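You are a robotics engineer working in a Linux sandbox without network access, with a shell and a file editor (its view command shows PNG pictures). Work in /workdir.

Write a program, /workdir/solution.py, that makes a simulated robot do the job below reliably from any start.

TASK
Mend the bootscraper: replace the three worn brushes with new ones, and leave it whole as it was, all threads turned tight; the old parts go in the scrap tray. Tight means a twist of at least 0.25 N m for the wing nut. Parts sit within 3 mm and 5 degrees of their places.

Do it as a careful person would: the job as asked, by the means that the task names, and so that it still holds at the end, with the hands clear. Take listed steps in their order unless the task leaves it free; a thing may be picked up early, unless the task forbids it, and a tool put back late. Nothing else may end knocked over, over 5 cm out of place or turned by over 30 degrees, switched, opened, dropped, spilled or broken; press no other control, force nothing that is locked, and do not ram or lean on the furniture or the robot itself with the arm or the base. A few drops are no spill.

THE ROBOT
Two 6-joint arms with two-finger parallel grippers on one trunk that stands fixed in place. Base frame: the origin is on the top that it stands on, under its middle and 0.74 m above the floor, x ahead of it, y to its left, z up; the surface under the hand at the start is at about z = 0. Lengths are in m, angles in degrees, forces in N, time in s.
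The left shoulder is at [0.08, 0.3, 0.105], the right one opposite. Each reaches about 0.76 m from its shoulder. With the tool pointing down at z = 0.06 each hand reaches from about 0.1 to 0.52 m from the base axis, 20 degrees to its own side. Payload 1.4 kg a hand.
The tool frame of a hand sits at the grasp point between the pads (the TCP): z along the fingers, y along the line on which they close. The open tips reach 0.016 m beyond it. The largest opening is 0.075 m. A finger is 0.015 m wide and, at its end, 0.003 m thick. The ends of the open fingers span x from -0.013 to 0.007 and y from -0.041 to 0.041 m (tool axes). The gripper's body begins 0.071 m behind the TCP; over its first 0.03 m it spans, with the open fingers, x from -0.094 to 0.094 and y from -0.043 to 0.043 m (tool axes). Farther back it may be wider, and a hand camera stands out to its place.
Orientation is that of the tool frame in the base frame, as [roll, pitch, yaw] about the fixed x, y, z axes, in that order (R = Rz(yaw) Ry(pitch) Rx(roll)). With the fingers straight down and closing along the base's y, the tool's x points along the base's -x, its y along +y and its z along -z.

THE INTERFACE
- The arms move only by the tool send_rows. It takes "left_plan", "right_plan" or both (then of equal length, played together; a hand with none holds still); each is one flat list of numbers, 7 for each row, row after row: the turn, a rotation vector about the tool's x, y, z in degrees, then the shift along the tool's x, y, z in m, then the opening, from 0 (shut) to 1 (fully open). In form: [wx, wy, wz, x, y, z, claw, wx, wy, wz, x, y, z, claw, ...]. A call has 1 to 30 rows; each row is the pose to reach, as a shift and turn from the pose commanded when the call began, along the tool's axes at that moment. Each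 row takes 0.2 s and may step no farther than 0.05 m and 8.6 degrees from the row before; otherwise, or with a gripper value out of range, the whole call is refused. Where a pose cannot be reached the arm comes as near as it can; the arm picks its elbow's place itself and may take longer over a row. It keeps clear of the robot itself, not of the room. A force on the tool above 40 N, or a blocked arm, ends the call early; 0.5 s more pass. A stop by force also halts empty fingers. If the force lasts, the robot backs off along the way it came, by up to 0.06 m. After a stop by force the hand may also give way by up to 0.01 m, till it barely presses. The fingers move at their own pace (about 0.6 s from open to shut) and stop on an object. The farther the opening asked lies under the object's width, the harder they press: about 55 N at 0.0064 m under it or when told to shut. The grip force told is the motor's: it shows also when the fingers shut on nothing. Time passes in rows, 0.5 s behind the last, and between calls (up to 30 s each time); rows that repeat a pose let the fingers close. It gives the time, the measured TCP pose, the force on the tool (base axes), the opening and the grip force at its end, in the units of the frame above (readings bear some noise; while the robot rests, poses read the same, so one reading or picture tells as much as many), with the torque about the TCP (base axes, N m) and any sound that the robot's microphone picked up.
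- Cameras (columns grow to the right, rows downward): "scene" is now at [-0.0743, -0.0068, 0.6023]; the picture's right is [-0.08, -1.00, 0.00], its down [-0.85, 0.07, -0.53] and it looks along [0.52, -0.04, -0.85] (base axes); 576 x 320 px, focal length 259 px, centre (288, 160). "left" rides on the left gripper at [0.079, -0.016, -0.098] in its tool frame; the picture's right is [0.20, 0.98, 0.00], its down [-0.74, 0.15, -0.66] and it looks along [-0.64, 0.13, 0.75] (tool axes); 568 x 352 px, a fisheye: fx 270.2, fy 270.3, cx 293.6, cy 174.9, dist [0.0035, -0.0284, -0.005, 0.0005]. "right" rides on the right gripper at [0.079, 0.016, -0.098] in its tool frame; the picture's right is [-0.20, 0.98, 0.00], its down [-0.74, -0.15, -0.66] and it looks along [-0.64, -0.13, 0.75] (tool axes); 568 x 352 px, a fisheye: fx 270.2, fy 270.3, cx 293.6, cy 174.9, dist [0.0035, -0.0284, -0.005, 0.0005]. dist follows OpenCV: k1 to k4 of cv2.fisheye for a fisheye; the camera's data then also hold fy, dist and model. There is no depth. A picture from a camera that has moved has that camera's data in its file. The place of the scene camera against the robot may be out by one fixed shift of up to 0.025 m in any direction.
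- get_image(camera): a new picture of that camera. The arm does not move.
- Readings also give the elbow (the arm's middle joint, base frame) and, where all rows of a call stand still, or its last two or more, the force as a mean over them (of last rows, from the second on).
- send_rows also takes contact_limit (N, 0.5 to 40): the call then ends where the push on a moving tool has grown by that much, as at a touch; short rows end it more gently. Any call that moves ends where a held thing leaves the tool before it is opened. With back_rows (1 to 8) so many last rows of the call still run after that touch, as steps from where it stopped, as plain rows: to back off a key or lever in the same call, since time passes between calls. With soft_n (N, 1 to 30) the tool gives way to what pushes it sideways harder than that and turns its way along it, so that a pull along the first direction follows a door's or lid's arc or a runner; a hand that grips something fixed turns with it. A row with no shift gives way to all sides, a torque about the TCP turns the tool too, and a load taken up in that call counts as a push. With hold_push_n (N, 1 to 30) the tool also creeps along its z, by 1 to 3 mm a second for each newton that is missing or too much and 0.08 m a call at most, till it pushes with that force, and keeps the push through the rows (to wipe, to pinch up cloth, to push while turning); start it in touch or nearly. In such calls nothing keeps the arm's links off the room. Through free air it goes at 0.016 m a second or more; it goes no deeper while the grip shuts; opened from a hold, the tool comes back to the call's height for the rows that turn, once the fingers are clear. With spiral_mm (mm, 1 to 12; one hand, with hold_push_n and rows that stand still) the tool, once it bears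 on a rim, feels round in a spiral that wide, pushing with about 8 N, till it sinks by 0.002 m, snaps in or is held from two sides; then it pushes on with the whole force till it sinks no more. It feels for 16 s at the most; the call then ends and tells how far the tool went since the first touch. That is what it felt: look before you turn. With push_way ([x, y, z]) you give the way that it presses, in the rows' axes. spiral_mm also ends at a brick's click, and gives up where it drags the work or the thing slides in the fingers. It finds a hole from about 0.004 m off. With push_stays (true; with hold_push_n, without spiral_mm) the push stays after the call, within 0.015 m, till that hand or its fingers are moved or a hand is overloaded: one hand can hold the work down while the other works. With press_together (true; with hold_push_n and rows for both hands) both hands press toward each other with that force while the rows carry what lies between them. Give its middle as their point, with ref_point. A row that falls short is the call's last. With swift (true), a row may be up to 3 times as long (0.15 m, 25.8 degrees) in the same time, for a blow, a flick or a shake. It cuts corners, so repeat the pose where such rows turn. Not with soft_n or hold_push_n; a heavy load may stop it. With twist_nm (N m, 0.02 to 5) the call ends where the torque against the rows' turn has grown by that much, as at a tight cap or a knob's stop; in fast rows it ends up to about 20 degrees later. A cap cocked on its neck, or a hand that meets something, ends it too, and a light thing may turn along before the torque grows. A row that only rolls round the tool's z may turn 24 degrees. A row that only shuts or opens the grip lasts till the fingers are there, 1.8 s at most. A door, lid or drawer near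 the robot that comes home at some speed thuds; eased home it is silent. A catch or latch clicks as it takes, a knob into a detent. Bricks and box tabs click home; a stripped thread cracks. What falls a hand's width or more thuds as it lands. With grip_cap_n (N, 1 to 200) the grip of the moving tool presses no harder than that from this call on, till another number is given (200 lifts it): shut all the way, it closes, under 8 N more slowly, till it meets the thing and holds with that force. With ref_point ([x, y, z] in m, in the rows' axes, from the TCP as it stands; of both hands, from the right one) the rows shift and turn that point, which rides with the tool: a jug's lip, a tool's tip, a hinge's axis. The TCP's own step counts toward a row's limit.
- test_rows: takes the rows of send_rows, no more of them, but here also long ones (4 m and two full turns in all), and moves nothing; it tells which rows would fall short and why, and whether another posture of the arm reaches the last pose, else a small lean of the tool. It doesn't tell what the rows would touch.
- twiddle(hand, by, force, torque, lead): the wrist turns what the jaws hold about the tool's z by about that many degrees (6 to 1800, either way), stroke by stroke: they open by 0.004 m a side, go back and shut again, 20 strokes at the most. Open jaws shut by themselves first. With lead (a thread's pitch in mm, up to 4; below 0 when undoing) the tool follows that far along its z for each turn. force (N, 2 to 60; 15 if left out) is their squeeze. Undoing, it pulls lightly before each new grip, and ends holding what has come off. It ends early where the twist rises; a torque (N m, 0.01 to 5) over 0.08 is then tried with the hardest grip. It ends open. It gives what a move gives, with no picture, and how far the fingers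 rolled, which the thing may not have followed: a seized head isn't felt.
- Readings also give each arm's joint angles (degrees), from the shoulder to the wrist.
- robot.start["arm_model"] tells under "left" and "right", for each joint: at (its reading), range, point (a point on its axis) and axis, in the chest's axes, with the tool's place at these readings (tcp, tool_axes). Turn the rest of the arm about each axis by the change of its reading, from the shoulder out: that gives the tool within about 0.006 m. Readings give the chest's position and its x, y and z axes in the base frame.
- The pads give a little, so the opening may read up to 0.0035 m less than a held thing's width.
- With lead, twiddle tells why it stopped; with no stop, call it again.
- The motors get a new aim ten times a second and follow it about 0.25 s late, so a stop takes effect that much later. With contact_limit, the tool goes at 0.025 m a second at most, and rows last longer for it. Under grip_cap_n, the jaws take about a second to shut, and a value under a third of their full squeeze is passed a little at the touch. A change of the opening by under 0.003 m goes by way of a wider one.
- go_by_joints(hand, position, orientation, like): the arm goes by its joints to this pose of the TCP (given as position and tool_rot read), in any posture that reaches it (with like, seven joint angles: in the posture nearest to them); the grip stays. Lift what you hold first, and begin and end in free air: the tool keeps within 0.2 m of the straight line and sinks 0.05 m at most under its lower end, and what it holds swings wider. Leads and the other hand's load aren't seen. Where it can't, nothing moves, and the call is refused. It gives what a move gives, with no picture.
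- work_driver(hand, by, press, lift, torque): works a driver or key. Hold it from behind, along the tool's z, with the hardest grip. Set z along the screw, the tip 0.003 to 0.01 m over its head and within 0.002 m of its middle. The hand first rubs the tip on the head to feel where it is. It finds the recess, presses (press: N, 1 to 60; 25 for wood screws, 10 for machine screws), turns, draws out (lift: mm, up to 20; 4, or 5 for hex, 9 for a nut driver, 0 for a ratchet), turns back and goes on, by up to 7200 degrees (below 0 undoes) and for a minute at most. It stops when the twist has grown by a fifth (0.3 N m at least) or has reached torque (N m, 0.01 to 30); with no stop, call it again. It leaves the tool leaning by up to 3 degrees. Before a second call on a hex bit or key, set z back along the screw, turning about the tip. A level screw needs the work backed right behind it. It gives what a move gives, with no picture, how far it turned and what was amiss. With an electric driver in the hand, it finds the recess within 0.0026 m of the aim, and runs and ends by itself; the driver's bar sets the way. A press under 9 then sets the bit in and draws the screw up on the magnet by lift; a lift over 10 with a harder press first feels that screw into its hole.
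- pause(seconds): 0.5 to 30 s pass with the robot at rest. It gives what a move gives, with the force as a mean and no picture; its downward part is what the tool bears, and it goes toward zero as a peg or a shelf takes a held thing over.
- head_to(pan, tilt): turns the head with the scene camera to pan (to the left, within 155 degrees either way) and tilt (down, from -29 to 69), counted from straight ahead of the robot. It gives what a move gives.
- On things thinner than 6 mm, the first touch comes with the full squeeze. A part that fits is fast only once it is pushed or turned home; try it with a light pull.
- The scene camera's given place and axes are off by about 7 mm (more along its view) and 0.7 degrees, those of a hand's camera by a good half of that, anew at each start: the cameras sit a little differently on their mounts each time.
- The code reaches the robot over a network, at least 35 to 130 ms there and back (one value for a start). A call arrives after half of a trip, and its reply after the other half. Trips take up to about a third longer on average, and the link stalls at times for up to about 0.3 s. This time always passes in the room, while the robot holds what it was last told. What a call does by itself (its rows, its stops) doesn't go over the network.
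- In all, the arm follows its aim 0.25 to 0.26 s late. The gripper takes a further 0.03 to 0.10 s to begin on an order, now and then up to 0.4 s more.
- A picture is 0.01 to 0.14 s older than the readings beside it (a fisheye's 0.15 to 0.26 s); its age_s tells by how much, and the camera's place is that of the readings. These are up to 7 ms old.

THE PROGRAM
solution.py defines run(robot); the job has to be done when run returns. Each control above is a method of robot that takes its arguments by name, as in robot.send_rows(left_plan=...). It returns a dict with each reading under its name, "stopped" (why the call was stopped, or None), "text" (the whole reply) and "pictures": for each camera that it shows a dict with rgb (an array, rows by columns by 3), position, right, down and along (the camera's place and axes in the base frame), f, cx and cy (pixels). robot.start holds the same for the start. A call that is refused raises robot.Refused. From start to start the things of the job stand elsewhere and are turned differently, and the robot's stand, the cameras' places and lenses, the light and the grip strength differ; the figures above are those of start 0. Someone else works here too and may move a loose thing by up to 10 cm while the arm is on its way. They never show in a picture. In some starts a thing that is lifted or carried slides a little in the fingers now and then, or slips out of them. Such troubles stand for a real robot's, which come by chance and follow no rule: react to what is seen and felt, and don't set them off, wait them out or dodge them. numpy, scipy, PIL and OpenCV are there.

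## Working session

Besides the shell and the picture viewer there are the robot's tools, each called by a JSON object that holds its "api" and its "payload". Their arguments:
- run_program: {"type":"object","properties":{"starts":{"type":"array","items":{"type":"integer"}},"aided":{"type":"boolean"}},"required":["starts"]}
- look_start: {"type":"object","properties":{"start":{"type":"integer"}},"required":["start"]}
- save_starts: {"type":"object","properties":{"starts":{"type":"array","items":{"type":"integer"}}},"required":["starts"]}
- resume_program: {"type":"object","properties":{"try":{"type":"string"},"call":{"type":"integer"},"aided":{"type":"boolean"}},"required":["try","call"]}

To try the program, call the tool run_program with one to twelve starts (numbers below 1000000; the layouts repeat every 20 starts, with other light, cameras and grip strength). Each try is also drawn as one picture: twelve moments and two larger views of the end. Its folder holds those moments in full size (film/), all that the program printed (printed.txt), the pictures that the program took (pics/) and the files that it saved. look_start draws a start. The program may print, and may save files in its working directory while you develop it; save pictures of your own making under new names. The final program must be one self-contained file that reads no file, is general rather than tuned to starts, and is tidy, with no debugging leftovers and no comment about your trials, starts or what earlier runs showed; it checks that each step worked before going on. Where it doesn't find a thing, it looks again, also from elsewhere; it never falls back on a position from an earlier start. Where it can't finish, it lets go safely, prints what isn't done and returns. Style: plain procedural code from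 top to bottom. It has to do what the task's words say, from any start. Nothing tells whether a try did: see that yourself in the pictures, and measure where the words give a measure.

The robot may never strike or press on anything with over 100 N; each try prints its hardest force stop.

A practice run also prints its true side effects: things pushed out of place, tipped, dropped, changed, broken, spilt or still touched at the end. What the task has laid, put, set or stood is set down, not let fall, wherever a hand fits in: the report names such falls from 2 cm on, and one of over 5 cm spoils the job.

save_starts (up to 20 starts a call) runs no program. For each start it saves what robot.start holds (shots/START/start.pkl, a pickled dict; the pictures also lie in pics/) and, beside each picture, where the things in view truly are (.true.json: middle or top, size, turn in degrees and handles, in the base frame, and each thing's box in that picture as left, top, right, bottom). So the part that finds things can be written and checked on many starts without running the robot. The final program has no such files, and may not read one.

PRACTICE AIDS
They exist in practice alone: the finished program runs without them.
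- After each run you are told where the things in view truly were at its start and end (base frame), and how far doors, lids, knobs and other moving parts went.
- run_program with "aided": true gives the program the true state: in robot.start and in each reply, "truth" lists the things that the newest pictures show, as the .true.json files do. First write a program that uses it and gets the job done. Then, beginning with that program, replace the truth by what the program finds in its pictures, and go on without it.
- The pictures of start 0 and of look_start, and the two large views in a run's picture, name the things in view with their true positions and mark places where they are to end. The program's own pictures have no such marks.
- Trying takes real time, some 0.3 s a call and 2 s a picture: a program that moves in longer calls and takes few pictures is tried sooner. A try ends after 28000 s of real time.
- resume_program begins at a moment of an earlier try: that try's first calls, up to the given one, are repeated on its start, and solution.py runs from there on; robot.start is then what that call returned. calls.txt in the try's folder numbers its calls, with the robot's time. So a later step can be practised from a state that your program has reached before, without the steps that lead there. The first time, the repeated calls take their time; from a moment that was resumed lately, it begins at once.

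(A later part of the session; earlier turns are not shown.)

View /workdir/pics/m.png

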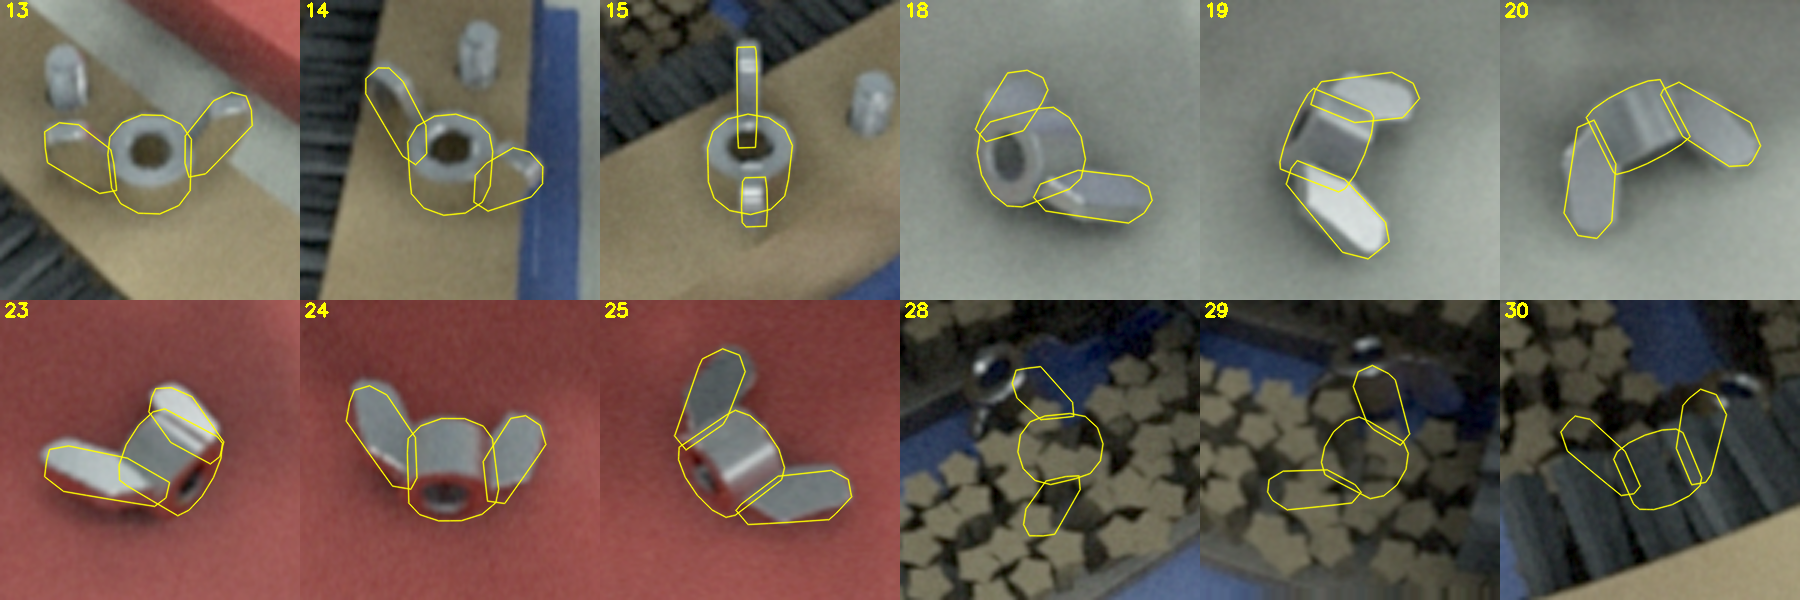

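```bash
cd /workdir/dev; ls -la; wc -l a_geom.py b_vision.py c_parts.py c_arm.py d_track.py e_move.py f_find.py f_search.py g_handle.py h_job.py z_debug.py; cat build.sh; cat x5.py
```

```text
total 5732
drwxr-xr-x 3 agent agent    4096 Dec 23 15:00 .
drwxr-xr-x 7 agent agent    4096 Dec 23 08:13 ..
-rw-r--r-- 1 agent agent     320 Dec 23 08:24 V.npy
-rw-r--r-- 1 agent agent    2072 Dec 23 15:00 a_geom.py
-rw-r--r-- 1 agent agent   16731 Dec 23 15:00 b_vision.py
-rwxr-xr-x 1 agent agent     223 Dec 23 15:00 build.sh
-rw-r--r-- 1 agent agent    3668 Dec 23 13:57 c_arm.py
-rw-r--r-- 1 agent agent    4306 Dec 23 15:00 c_parts.py
-rw-r--r-- 1 agent agent   11280 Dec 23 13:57 d_track.py
-rw-r--r-- 1 agent agent    1522 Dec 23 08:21 dims.py
-rw-r--r-- 1 agent agent   14157 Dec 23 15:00 e_move.py
-rw-r--r-- 1 agent agent     262 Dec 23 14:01 ed.py
-rw-r--r-- 1 agent agent    8555 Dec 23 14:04 f_find.py
-rw-r--r-- 1 agent agent    6646 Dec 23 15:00 f_search.py
-rw-r--r-- 1 agent agent 2996180 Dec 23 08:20 fits.pkl
-rw-r--r-- 1 agent agent 2442788 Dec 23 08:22 fits2.pkl
-rw-r--r-- 1 agent agent   12292 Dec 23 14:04 g_handle.py
-rw-r--r-- 1 agent agent    5675 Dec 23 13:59 h_job.py
-rw-r--r-- 1 agent agent    2027 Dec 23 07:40 kin.py
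-rw-r--r-- 1 agent agent    6470 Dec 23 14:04 mock.py
-rwxr-xr-x 1 agent agent     215 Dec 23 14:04 mocks.sh
-rw-r--r-- 1 agent agent     814 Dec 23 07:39 mont.py
drwxr-xr-x 6 agent agent    4096 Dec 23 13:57 old
-rw-r--r-- 1 agent agent    1346 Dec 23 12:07 ov.py
-rw-r--r-- 1 agent agent     887 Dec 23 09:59 replay.py
-rw-r--r-- 1 agent agent   90122 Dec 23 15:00 sol.py
-rw-r--r-- 1 agent agent     259 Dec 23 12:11 t_b2.py
-rw-r--r-- 1 agent agent     130 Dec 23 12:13 t_b3.py
-rw-r--r-- 1 agent agent    4247 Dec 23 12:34 t_ba.py
-rw-r--r-- 1 agent agent    1046 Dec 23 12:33 t_ba_collect.py
-rw-r--r-- 1 agent agent    3627 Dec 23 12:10 t_batch.py
-rw-r--r-- 1 agent agent    2717 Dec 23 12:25 t_cal.py
-rw-r--r-- 1 agent agent     592 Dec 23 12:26 t_cal2.py
-rw-r--r-- 1 agent agent     369 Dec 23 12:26 t_cal3.py
-rw-r--r-- 1 agent agent    1856 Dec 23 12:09 t_collect.py
-rw-r--r-- 1 agent agent     364 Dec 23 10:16 t_dbg.py
-rw-r--r-- 1 agent agent     265 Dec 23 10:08 t_ends.py
-rw-r--r-- 1 agent agent    1230 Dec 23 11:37 t_hole.py
-rw-r--r-- 1 agent agent     693 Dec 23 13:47 t_lag.py
-rw-r--r-- 1 agent agent    1021 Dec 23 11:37 t_load.py
-rw-r--r-- 1 agent agent    1992 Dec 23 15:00 t_loc.py
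-rw-r--r-- 1 agent agent    1769 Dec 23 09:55 t_nut.py
-rw-r--r-- 1 agent agent     906 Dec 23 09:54 t_nutcrop.py
-rw-r--r-- 1 agent agent     748 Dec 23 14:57 t_nutviews.py
-rw-r--r-- 1 agent agent     592 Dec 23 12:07 t_rail.py
-rw-r--r-- 1 agent agent     775 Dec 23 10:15 t_survey.py
-rw-r--r-- 1 agent agent     741 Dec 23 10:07 t_table.py
-rw-r--r-- 1 agent agent     668 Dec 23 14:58 t_tint.py
-rw-r--r-- 1 agent agent     736 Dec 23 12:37 t_tuft.py
-rw-r--r-- 1 agent agent    1833 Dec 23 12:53 t_up.py
-rw-r--r-- 1 agent agent    1414 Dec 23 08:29 view.py
-rw-r--r-- 1 agent agent    1935 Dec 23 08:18 vis0.py
-rw-r--r-- 1 agent agent    7930 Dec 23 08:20 vis1.py
-rw-r--r-- 1 agent agent    1792 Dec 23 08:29 x1.py
-rw-r--r-- 1 agent agent    2011 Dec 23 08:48 x2.py
-rw-r--r-- 1 agent agent    3459 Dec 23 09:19 x3.py
-rw-r--r-- 1 agent agent    2534 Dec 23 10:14 x4.py
-rw-r--r-- 1 agent agent      75 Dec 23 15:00 x5.py
-rw-r--r-- 1 agent agent    1734 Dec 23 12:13 x6.py
-rw-r--r-- 1 agent agent    1599 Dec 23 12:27 x7.py
-rw-r--r-- 1 agent agent    2648 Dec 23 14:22 x8.py
-rw-r--r-- 1 agent agent      33 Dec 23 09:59 x_none.py
-rw-r--r-- 1 agent agent    4665 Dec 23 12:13 z_debug.py
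   93 a_geom.py
  315 b_vision.py
   52 c_parts.py
   82 c_arm.py
  240 d_track.py
  311 e_move.py
  164 f_find.py
  113 f_search.py
  272 g_handle.py
  128 h_job.py
   75 z_debug.py
 1845 total
#!/bin/bash
cd /workdir/dev; cat a_geom.py b_vision.py c_parts.py c_arm.py d_track.py e_move.py f_find.py f_search.py g_handle.py h_job.py "$@" z_debug.py > ../solution.py; cp ../solution.py sol.py; python3 -c "import sol"
MAX_TROUBLES=8
MAX_TIME=1400
def search(name):
    raise KeyboardInterrupt
```

```bash
cd /workdir/dev; cat a_geom.py b_vision.py c_parts.py
```

```text
import cv2
import numpy as np
from scipy.spatial import ConvexHull
from scipy.spatial.transform import Rotation
from scipy.special import expit

inv = np.linalg.inv
norm = np.linalg.norm
rad = np.radians


class Trouble(Exception):
    """A step went wrong and may be tried again."""


class Missing(Exception):
    """The job cannot go on."""


# ---------------------------------------------------------------- geometry

def rot(vector):
    return cv2.Rodrigues(np.asarray(vector, float))[0]


def rotvec(R):
    return Rotation.from_matrix(R).as_rotvec()


def pose(R=np.eye(3), p=(0, 0, 0)):
    T = np.eye(4)
    T[:3, :3], T[:3, 3] = R, p
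    return T


def shift(x=0.0, y=0.0, z=0.0):
    return pose(p=(x, y, z))


def turn(x=0.0, y=0.0, z=0.0):
    return pose(rot(rad([x, y, z])))


def pose_from(position, angles):
    return shift(*position) @ turn(z=angles[2]) @ turn(y=angles[1]) @ turn(x=angles[0])


def apply(T, points):
    return np.asarray(points, float) @ T[:3, :3].T + T[:3, 3]


def nudge(six):
    return pose(rot(six[3:]), six[:3])


def unnudge(T):
    return np.r_[T[:3, 3], rotvec(T[:3, :3])]


def cross_matrix(v):
    return np.array([[0, -v[2], v[1]], [v[2], 0, -v[0]], [-v[1], v[0], 0]])


def wrap(degrees, period=360):
    return (degrees + period / 2) % period - period / 2


def heading(T):
    return np.degrees(np.arctan2(T[1, 0], T[0, 0]))


def flat(T):
    """The upright pose on the table under T."""
    return shift(*T[:2, 3]) @ turn(z=heading(T))


def tilt_of(T):
    return np.degrees(np.arccos(np.clip(T[2, 2], -1, 1)))


def down(x=0.0, y=0.0, z=0.0, yaw=0.0, lean=0.0):
    """Tool pose with the fingers down; they lean towards yaw, away from the camera."""
    return shift(x, y, z) @ turn(z=yaw) @ turn(y=180 - lean)


def blend(A, B, t):
    return pose(A[:3, :3] @ rot(t * rotvec(A[:3, :3].T @ B[:3, :3])), A[:3, 3] + t * (B[:3, 3] - A[:3, 3]))


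def apart(A, B):
    """Distance in m and angle in degrees between two poses."""
    return norm(A[:3, 3] - B[:3, 3]), np.degrees(norm(rotvec(A[:3, :3].T @ B[:3, :3])))


# ---------------------------------------------------------------- pictures

TABLE, GREY, WOOD, BLUE, GREEN, TUFTS, RED, DARK, BROWN, WORN, STEEL, UNKNOWN = range(12)


def pixels(pic, X):
    """Points in the camera's frame to pixels."""
    r = np.hypot(X[:, 0], X[:, 1]) + 1e-12
    if "dist" in pic:
        th = np.arctan2(r, X[:, 2])
        s = th * np.polyval([*pic["dist"][::-1], 1], th * th) / r
    else:
        s = 1 / np.maximum(X[:, 2], 1e-3)
    return np.c_[pic["cx"] + pic["f"] * s * X[:, 0], pic["cy"] + pic.get("fy", pic["f"]) * s * X[:, 1]]


def rays(pic, uv):
    """Pixels to unit directions in the camera's frame."""
    x = (uv[:, 0] - pic["cx"]) / pic["f"]
    y = (uv[:, 1] - pic["cy"]) / pic.get("fy", pic["f"])
    r = np.hypot(x, y) + 1e-12
    th = np.arctan(r)
    if "dist" in pic:
        for _ in range(7):
            th = r / np.polyval([*pic["dist"][::-1], 1], th * th)
    return np.c_[np.sin(th) * x / r, np.sin(th) * y / r, np.cos(th)]


def classify(pic):
    """Add soft colour maps to a picture, balanced so that the table is grey."""
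    img = cv2.GaussianBlur(pic["rgb"].astype(np.float32), (0, 0), 0.7)
    logs = np.log(img + 6)
    a, b, light = logs[..., 0] - logs[..., 1], logs[..., 2] - logs[..., 1], img.mean(2)
    bright = light > np.percentile(light, 65)
    grey = bright & (np.abs(a + 0.1) < 0.2) & (np.abs(b + 0.04) < 0.12)
    grey = grey if grey.sum() > 500 else bright
    counts, a_bins, b_bins = np.histogram2d(a[grey], b[grey], bins=(70, 60), range=((-0.35, 0.35), (-0.3, 0.3)))
    i, j = np.unravel_index(cv2.GaussianBlur(counts, (0, 0), 2).argmax(), counts.shape)
    a, b, light = a - a_bins[i] - 0.005, b - b_bins[j] - 0.005, light / np.median(light[grey])
    tan, off_tan = 0.45 * a - 0.89 * b, 0.89 * a + 0.45 * b
    maps = {WOOD: expit((tan - 0.17) / 0.035) * expit((0.3 - off_tan) / 0.05) * expit((off_tan + 0.22) / 0.05),
            BLUE: expit((b - 0.27) / 0.05) * expit(-(a + 0.03) / 0.05),
            GREEN: expit((-a - 0.4) / 0.07) * expit((-b - 0.1) / 0.07),
            RED: expit((a - 0.5) / 0.07) * expit((b + 0.25) / 0.05)}
    plain = np.prod([1 - m for m in maps.values()], 0)
    maps[DARK] = plain * expit((0.58 - light) / 0.06)
    maps[TABLE] = plain - maps[DARK]
    maps[GREY] = expit((0.085 - np.hypot(a, b)) / 0.01)
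    maps[BROWN] = expit((tan - 0.1) / 0.025) * (1 - maps[RED]) * (1 - maps[GREEN])
    maps[WORN] = np.maximum(maps[BROWN], plain * expit((0.45 - light) / 0.05))
    a, b = (cv2.GaussianBlur(v, (0, 0), 0.8) for v in (a, b))
    unusual = np.hypot(*(v - cv2.medianBlur(np.uint8(np.clip(250 * v + 128, 0, 255)), 61) / 250 + 0.51 for v in (a, b)))
    maps[STEEL] = (expit((unusual - 0.03) / 0.006) * expit((0.15 - np.hypot(a, b - 0.08)) / 0.015)
                   * expit((b - 0.5 * a + 0.02) / 0.015) * expit((light - 0.3) / 0.03))
    maps[TUFTS] = np.log(maps[GREEN] * img[..., 1] + 20)
    pic.update(img=img, hidden=np.zeros(light.shape, bool), maps={k: m.astype(np.float32) for k, m in maps.items()})
    return pic


def sample(image, uv):
    uv = uv.astype(np.float32)
    return cv2.remap(image, uv[..., 0], uv[..., 1], cv2.INTER_LINEAR, borderMode=cv2.BORDER_REPLICATE)


def sample_maps(pic, colours, uv, blur=0):
    values = np.zeros(uv.shape[:2], np.float32)
    for colour in np.unique(colours):
        image = cv2.GaussianBlur(pic["maps"][colour], (0, 0), blur) if blur else pic["maps"][colour]
        values[colours == colour] = sample(image, uv[colours == colour])
    return values


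def in_view(pic, X):
    """Which points (camera frame) lie in the picture and not behind the fingers."""
    uv = pixels(pic, X)
    height, width = pic["hidden"].shape
    ok = (uv[:, 0] > 4) & (uv[:, 0] < width - 5) & (uv[:, 1] > 4) & (uv[:, 1] < height - 5) & (X[:, 2] > 0.005)
    ok[ok] = ~pic["hidden"][uv[ok, 1].astype(int), uv[ok, 0].astype(int)]
    return ok


# ---------------------------------------------------------------- fitting shapes to pictures

def box(x, y, z, colour, radius=0.0):
    """A coloured box. Its edges are matched to pictures if their radius is given."""
    return np.array([min(x), min(y), min(z)]), np.array([max(x), max(y), max(z)]), colour, radius


def moved(T, boxes):
    """Upright boxes around these, once shifted and turned."""
    return [box(*apply(T, cloud([b], 9)).T, b[2], b[3]) for b in boxes]


def cloud(boxes, spacing=0.014):
    """Points all through these boxes."""
    grids = [np.meshgrid(*(np.linspace(a, b, int((b - a) / spacing) + 2) for a, b in zip(*box[:2]))) for box in boxes]
    return np.concatenate([np.stack(grid, -1).reshape(-1, 3) for grid in grids])


def cast(scene, directions):
    """Distance and colour of the first box that each ray from the camera meets."""
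    depth, colour = np.full(len(directions), 9.0), np.full(len(directions), TABLE)
    for T, boxes in scene:
        back = inv(T)
        d = back[:3, :3] @ directions.T
        d[np.abs(d) < 1e-9] = 1e-9
        for low, high, kind, _ in boxes:
            a, b = (low - back[:3, 3])[:, None] / d, (high - back[:3, 3])[:, None] / d
            near, far = np.minimum(a, b).max(0), np.maximum(a, b).min(0)
            hit = (near < far) & (near > 0) & (near < depth)
            depth[hit], colour[hit] = near[hit], kind
    return depth, colour


def edge_normals(pic, T, points, directions):
    along = pixels(pic, apply(T, points + 1e-4 * directions)) - pixels(pic, apply(T, points))
    return along[:, ::-1] * [1, -1] / (norm(along, axis=1)[:, None] + 1e-12)


def in_sight(pic, scene, X):
    distance = norm(X, axis=1)
    return in_view(pic, X) & (cast(scene, X / distance[:, None])[0] > distance - 0.0005)


def outline(pic, T, boxes, others):
    """Visible points on box edges where the colour changes: points, outward normals, inner colour."""
    edges = []
    for low, high, colour, radius in boxes:
        for axis in range(3) if radius else ():
            for first, second in (-1, -1), (-1, 1), (1, -1), (1, 1):
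                corner, along = np.roll([0, first, second], axis), np.eye(3)[axis]
                steps = ticks((high - low)[axis] / 2 - 0.0015, 0.003)[:, None]
                points = (low + high + corner * (high - low)) / 2 + steps * along
                edges.append(np.c_[points, np.tile([*along, *corner, radius, colour], (len(steps), 1))])
    edges, scene = np.concatenate(edges), [(T, boxes), *others]
    edges = edges[in_sight(pic, scene, apply(T, edges[:, :3]))]
    points, along, corners, radii, colours = np.split(edges, [3, 6, 9, 10], 1)
    uv, normals, colours = pixels(pic, apply(T, points)), edge_normals(pic, T, points, along), colours[:, 0].astype(int)
    a, far_a, b, far_b = (cast(scene, rays(pic, uv + k * normals))[1] for k in (-0.4, -3, 0.4, 3))
    flip = b == colours
    normals[flip] *= -1
    ok = (a != b) & (a == far_a) & (b == far_b) & ((a == colours) | flip) & (np.where(flip, a, b) != UNKNOWN)
    out = np.cross(along, points - inv(T)[:3, 3])
    out *= (np.sign((out * corners).sum(1)) / norm(out, axis=1))[:, None]
    return (points + radii * (out - corners))[ok], normals[ok], colours[ok]


TUFT = np.array([0.008, 0.0085, 0])
GAPS = np.array([TUFT * (i, j, 0) + (0, 0, 0.038) for i in range(-8, 9) for j in (-1, 0, 1)])
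CELL = np.array([(a, b, 0) for a in np.arange(-2.5, 3) / 6 for b in np.arange(-2.5, 3) / 6])


def find_gaps(pic, T, scene):
    """Where the dark gaps between a new brush's tufts lie: points, weighted normals, places found, which are clear."""
    X = apply(T, (GAPS[:, None] + CELL * TUFT).reshape(-1, 3))
    seen = in_sight(pic, scene, X).reshape(len(GAPS), -1).all(1)
    light = sample(pic["maps"][TUFTS], pixels(pic, X).reshape(len(GAPS), -1, 2))
    uv, found = pixels(pic, apply(T, GAPS)), []
    for axis in 0, 1:
        step, normals = TUFT * np.eye(3)[axis], edge_normals(pic, T, GAPS, np.eye(3)[1 - axis])
        wave = -light @ np.exp(2j * np.pi * CELL[:, axis]) / len(CELL)
        size = np.abs(((pixels(pic, apply(T, GAPS + step)) - uv) * normals).sum(1))
        places = pixels(pic, apply(T, GAPS + step * np.angle(wave)[:, None] / (2 * np.pi)))
        found.append([v[seen & (size > 7)] for v in (GAPS, normals * np.minimum(14 / size, 1)[:, None], places,
                                                     np.abs(wave) > 0.02)])
    return [np.concatenate(v) for v in zip(*found)]


def find_edges(pic, uv, normals, colours, reach):
    """Where each colour really ends along its normal, and whether such an end was found."""
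    steps, rows = np.arange(-reach - 6, reach + 7), np.arange(len(uv))
    line = uv[:, None] + steps[None, :, None] * normals[:, None]
    share = sample_maps(pic, colours, line)
    fall = sum(share[:, 6 - k:-6 - k] - share[:, 6 + k:-6 + k] for k in (1, 2, 3)) / 3
    best = (fall * (1 - 0.3 * (steps[6:-6] / reach) ** 2)).argmax(1)
    profile = sample(pic["img"], line)[rows[:, None], best[:, None] + np.arange(13)]
    profile = np.einsum("ntk,nk->nt", profile, profile[:, 2:4].mean(1) - profile[:, 9:11].mean(1))
    slope = profile[:, :-2] - profile[:, 2:]
    peak = 3 + slope[:, 3:8].argmax(1)
    before, at, after = slope[rows, peak - 1], slope[rows, peak], slope[rows, peak + 1]
    fine = np.clip(0.5 * (before - after) / np.minimum(before - 2 * at + after, -1e-3), -1, 1)
    found = uv + (best - reach + peak - 5 + fine)[:, None] * normals
    return found, (fall[rows, best] > 0.4) & (sample(pic["hidden"].astype(np.uint8), found[None])[0] == 0)


def slide_outline(pic, uv, normals, colours, reach):
    """Shift and turn an outline in the picture to where it matches best."""
    steps = np.arange(-reach, reach + 1, 3.0)
    shifts = np.array([(a, b) for a in steps for b in steps])
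    middle, few, best = uv.mean(0), slice(None, None, len(uv) // 200 + 1), (-9, uv)
    for angle in rad(np.arange(-6, 7, 2)):
        turned = (uv - middle) @ rot([0, 0, angle])[:2, :2] + middle
        inner, outer = (sample_maps(pic, colours[few], (turned + k * normals)[few, None] + shifts, 2) for k in (-4, 4))
        score = (inner - outer).mean(0) * (1 - 0.15 * (shifts ** 2).sum(1) / reach ** 2)
        if score.max() > best[0]:
            best = score.max(), turned + shifts[score.argmax()]
    return best[1]


def align(pic, T, points, normals, found, prior, prior_info, scale):
    """Robust least squares: bring model points onto the found edges. Returns the pose and its information."""
    for _ in range(5):
        uv = pixels(pic, apply(T, points))
        miss = ((found - uv) * normals).sum(1)
        J = np.stack([((pixels(pic, apply(T @ nudge(1e-5 * e), points)) - uv) * normals).sum(1) / 1e-5
                      for e in np.eye(6)], 1)
        weight = 1 / ((1 + (miss / scale) ** 2) * max(scale, 1.8)) ** 2
        info = J.T @ (J * weight[:, None]) + prior_info
        T = T @ nudge(np.linalg.solve(info, J.T @ (weight * miss) + prior_info @ unnudge(inv(T) @ prior)))
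    return T, info


def fit(pic, prior, covariance, shape, gaps=None, start=None):
    """Fit a pose in the camera's frame to shape(T), the outline, and to gaps(T). Returns pose, covariance, share matched."""
    T, prior_info, rounds = prior if start is None else start, inv(covariance), [(4, 1.5), (3, 1), (3, 1), (3, 1)]
    points, normals, colours = shape(T)
    if len(points) >= 20 and (start is None or not gaps):
        uv, rounds = pixels(pic, apply(T, points)), [(10, 6), (7, 3)] + rounds
        spread = sum((pixels(pic, apply(T @ nudge(e), points)) - uv) ** 2 for e in np.linalg.cholesky(covariance).T)
        spread = np.sqrt(np.median(spread.sum(1)))
        if spread > 4 and start is None:
            found = slide_outline(pic, uv, normals, colours, min(3 * int(spread), 45))
            T, _ = align(pic, T, np.r_[points, points], np.repeat(np.eye(2), len(points), 0), np.r_[found, found],
                         prior, prior_info, 20)
    for reach, scale in rounds:
        points, normals, colours = shape(T)
        matches = [gaps(T)] if gaps and reach < 5 else []
        if len(points):
            matches.append((points, normals, *find_edges(pic, pixels(pic, apply(T, points)), normals, colours, reach)))
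        if sum(len(match[0]) for match in matches) < 20:
            return prior, covariance, 0.0
        points, normals, found, ok = map(np.concatenate, zip(*matches))
        T, info = align(pic, T, points[ok], normals[ok], found[ok], prior, prior_info, scale)
    miss = ((found - pixels(pic, apply(T, points))) * normals).sum(1)
    good = ok & (np.abs(miss) < 1.5)
    note_fit(pic, T, points, good)  #D
    return T, inv(info), good.mean()


# ---------------------------------------------------------------- searching pictures from above

def overhead(pic, image, xs, ys, z, unseen=0.0):
    """A picture's map laid onto the level plane at height z."""
    x, y = np.meshgrid(xs, ys)
    X = apply(inv(pic["camera"]), np.c_[x.ravel(), y.ravel(), np.full(x.size, z)])
    values = sample(image, pixels(pic, X).reshape(*x.shape, 2))
    return np.where(in_view(pic, X).reshape(x.shape), values, np.float32(unseen))


def ticks(reach, cell):
    return cell * np.arange(-int(reach / cell), int(reach / cell) + 1)


def sweep(image, kernel):
    return cv2.filter2D(image, -1, kernel.astype(np.float32), borderType=cv2.BORDER_CONSTANT)


def spot(pics, marks, period, centre, radius, z, least):
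    """Where things with these coloured boxes stand at height z: (score, pose), best first."""
    cell, band = 0.003 + radius / 400, 0.012
    size = max(norm(np.maximum(-low, high)[:2]) for low, high, _, _ in marks) + band
    xs, ys = centre[0] + ticks(radius + size, cell), centre[1] + ticks(radius + size, cell)
    maps = []
    for low, high, colour, _ in marks:
        colour = np.max([np.minimum(*(overhead(pic, pic["maps"][colour], xs, ys, z + end[2]) for end in (low, high)))
                         for pic in pics], 0)
        bare = np.min([overhead(pic, pic["maps"][TABLE], xs, ys, z + high[2], 9) for pic in pics], 0)
        maps.append((colour, colour + np.where(bare < 2, -0.5 * bare, 0.2).astype(np.float32)))
    x, y = np.meshgrid(ticks(size, cell), ticks(size, cell))
    best, yaws = np.zeros((len(ys), len(xs))), np.zeros((len(ys), len(xs)))
    for yaw in range(-period // 2, period // 2, 4):
        local, score, total = apply(turn(z=-yaw), np.stack([x, y, 0 * x], -1))[..., :2], 0, 0
        for (low, high, _, _), (around, inside) in zip(marks, maps):
            outside = np.maximum(low[:2] - local, local - high[:2]).max(-1)
            kernel = np.clip(-outside / cell, -1, 1) * (np.abs(outside) < band)
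            score = score + sweep(inside, kernel.clip(0, 1)) + sweep(around, kernel.clip(-1, 0))
            total += kernel.clip(0, 1).sum()
        yaws[score / total > best] = yaw
        best = np.maximum(best, score / total)
    x, y = np.meshgrid(xs, ys)
    best[np.hypot(x - centre[0], y - centre[1]) > radius] = 0
    found = []
    while best.max() > least:
        i = np.unravel_index(best.argmax(), best.shape)
        found.append((best[i], shift(x[i], y[i], z) @ turn(z=yaws[i])))
        local = apply(inv(found[-1][1]), np.stack([x, y, 0 * x], -1))
        best[(np.abs(local[..., 0]) < size + 0.03) & (np.abs(local[..., 1]) < 0.035)] = 0
    return found


HUB_TOP = 0.012


def spot_nut(pic, centre, radius, z, least):
    """Where upright wing nuts stand, best first: a dark bore in a bright ring, and two wing tips that mirror the sky."""
    cell = 0.0005
    xs, ys = centre[0] + ticks(radius + 0.02, cell), centre[1] + ticks(radius + 0.02, cell)
    logs = np.log(pic["img"] + 6)
    light = overhead(pic, logs[..., 2], xs, ys, z + HUB_TOP)
    x, y = np.meshgrid(ticks(0.008, cell), ticks(0.008, cell))
    r, angle = np.hypot(x, y), np.degrees(np.arctan2(y, x))
    areas = [r < 0.004] + [(np.abs(r - 0.006) < 0.001) & (np.abs(wrap(angle - a)) < 30) for a in range(0, 360, 45)]
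    bore, *ring = (sweep(light, area / area.sum()) for area in areas)
    score = ((np.min(ring, 0) + np.mean(ring, 0)) / 2 - bore) * (sweep(1.0 * (light == 0), r < 0.008) < 0.5)
    x, y = np.meshgrid(xs, ys)
    score[np.hypot(x - centre[0], y - centre[1]) > radius] = 0
    tint, found = cv2.GaussianBlur(logs[..., 2] - logs[..., 1], (0, 0), 2), []
    while score.max() > least and len(found) < 4:
        i = np.unravel_index(score.argmax(), score.shape)
        poses = [shift(x[i], y[i], z) @ turn(z=yaw) for yaw in range(-90, 90, 4)]
        tips = [apply(inv(pic["camera"]) @ T, [(0.0155, 0, 0.021), (-0.0155, 0, 0.021)]) for T in poses]
        found.append((score[i], poses[sample(tint, np.array([pixels(pic, X) for X in tips])).sum(1).argmax()]))
        score[np.hypot(x - x[i], y - y[i]) < 0.02] = 0
    return found
# ---------------------------------------------------------------- the parts
# Each part has x along its length, and its origin under its middle or its hole.
# boxes: its shape; marks: what to search for; period: the turn after which it looks the same;
# entry: how far it sinks into its seat; way_in: shifts (mm), roll and pitch on its way there, which let the
# seat's sides guide it; the rest tells how it is held.

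STUD_Y, STUD_TOP, SIDE_TOP, PITCH, THREAD = 0.1015, 0.099, 0.086, 0.00125, 0.008
SOLE_GRIP = dict(period=180, entry=0.014, width=0.04, opening=0.05, weight=1.0, middle=0.0, height=0.0085,
                 leans=(10, 20, 0, 30), offsets=(0, 0.02, -0.02, 0.035, -0.035), hover=0.05)
BASE = dict(kind="base", period=180, least=0.2, marks=[box((-0.105, 0.105), (-0.135, 0.135), (0.007, 0.007), BLUE)],
            boxes=[box((-0.1047, 0.1047), (-0.1347, 0.1347), (0.0017, 0.0077), BLUE, 0.003)]
            + [part for T in (turn(), turn(z=180)) for part in moved(T, [
                box((-0.095, 0.095), (0.115, 0.119), (0.008, 0.036), BLUE, 0.001),
                box((-0.095, 0.095), (0.093, 0.115), (0.008, 0.022), BLUE),
                box((-0.086, 0.086), (0.05, 0.093), (0.008, 0.017), BLUE),
                box((-0.004, 0.004), (STUD_Y - 0.004, STUD_Y + 0.004), (0.008, STUD_TOP), UNKNOWN)])])
TRAY = dict(kind="tray", period=90, least=0.2, marks=[box((-0.112, 0.112), (-0.112, 0.112), (0.004, 0.03), RED)],
            boxes=[box((-0.112, 0.112), (-0.112, 0.112), (0, 0.004), RED)]
            + [part for yaw in (0, 90, 180, 270) for part in moved(turn(z=yaw), [
                box((-0.115, 0.115), (0.107, 0.115), (0, 0.035), RED)])])
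NEW_BRUSH = dict(SOLE_GRIP, kind="new brush", marks=[box((-0.072, 0.072), (-0.017, 0.017), (0.022, 0.036), GREEN)],
                 way_in=[(-5, -4.5, 18, 8, 3.5), (-5, -4.5, 6, 8, 3.5), (3, -4.5, 6, 8, 3.5), (3, -4.5, 4, 8, 0),
                         (1, 3, 4, 8, 0), (1, 3, 1, 0, 0)], slides=(0, -0.003, 0.003, 0.006, 0.009),
                 boxes=[box((-0.092, 0.092), (-0.02, 0.02), (0, 0.014), WOOD, 0.0015),
                        box((-0.073, 0.073), (-0.018, 0.018), (0.014, 0.038), GREEN)])
WORN_BRUSH = dict(SOLE_GRIP, kind="worn brush", way_in=[], slides=(),
                  marks=[box((-0.085, 0.085), (-0.02, 0.02), (0.01, 0.03), WORN)],
                  boxes=[box((-0.092, 0.092), (-0.02, 0.02), (0, 0.014), WORN),
                         box((-0.076, 0.076), (-0.02, 0.02), (0.014, 0.038), UNKNOWN)])
SIDE_BRUSH = dict(kind="side brush", period=360, entry=STUD_TOP - 0.022, width=0.056, opening=0.075, weight=2.5,
                  middle=-0.016, height=0.035, leans=(15, 20, 25, 30), offsets=(0, -0.02), hover=0.05,
                  way_in=[(0, -2.5, 22, 0, 0), (0, -2.5, 5, 0, 0)], slides=(0, 0.015, 0.03),
                  marks=[box((-0.088, 0.088), (-0.024, 0.012), (0.064, 0.064), WOOD),
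                         box((-0.08, 0.08), (-0.044, -0.024), (0.06, 0.06), DARK)],
                  boxes=[box((-0.088, 0.088), (-0.024, 0.012), (0, 0.064), WOOD, 0.0016),
                         box((-0.08, 0.08), (-0.044, -0.024), (0.024, 0.062), DARK)])
NUT = dict(kind="nut", period=180, entry=STUD_TOP - SIDE_TOP - THREAD, width=0.0165, opening=0.075, weight=0.2,
           middle=0.0, height=0.009, leans=(10, 15, 20), offsets=(0,), hover=0.03, marks=[], way_in=[], slides=(),
           boxes=[box((-0.02, 0.02), (-0.012, 0.012), (0, 0.022), UNKNOWN)])

WING = np.array([(7.5, 1.5), (11, 1.5), (20, 15), (19.5, 20), (16.5, 22), (13, 20.5), (7.5, 11)]) / 1000
NUT["solids"] = [(np.array([(side * x, y, z) for x, z in WING for y in (-0.0018, 0.0018)]), STEEL) for side in (-1, 1)] + [
    (np.array([(0.0083 * np.cos(a), 0.0083 * np.sin(a), z) for a in rad(range(0, 360, 30)) for z in (0, HUB_TOP)]), STEEL)]
for brush in NEW_BRUSH, WORN_BRUSH, SIDE_BRUSH:
    brush["solids"] = [(cloud([b], 9), BROWN if brush is WORN_BRUSH else b[2]) for b in brush["boxes"]]

SOLE_SEATS = [shift(x, 0, 0.008) @ turn(z=90) for x in (-0.062, 0, 0.062)]
SIDE_SEATS = {"left": shift(0, STUD_Y, 0.022), "right": shift(0, -STUD_Y, 0.022) @ turn(z=180)}
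NUT_SEATS = {"left": shift(0, STUD_Y, SIDE_TOP) @ turn(z=90), "right": shift(0, -STUD_Y, SIDE_TOP) @ turn(z=90)}
TRAY_SEATS = [shift(0, y, 0.004) for y in (-0.062, 0, 0.062)]
```

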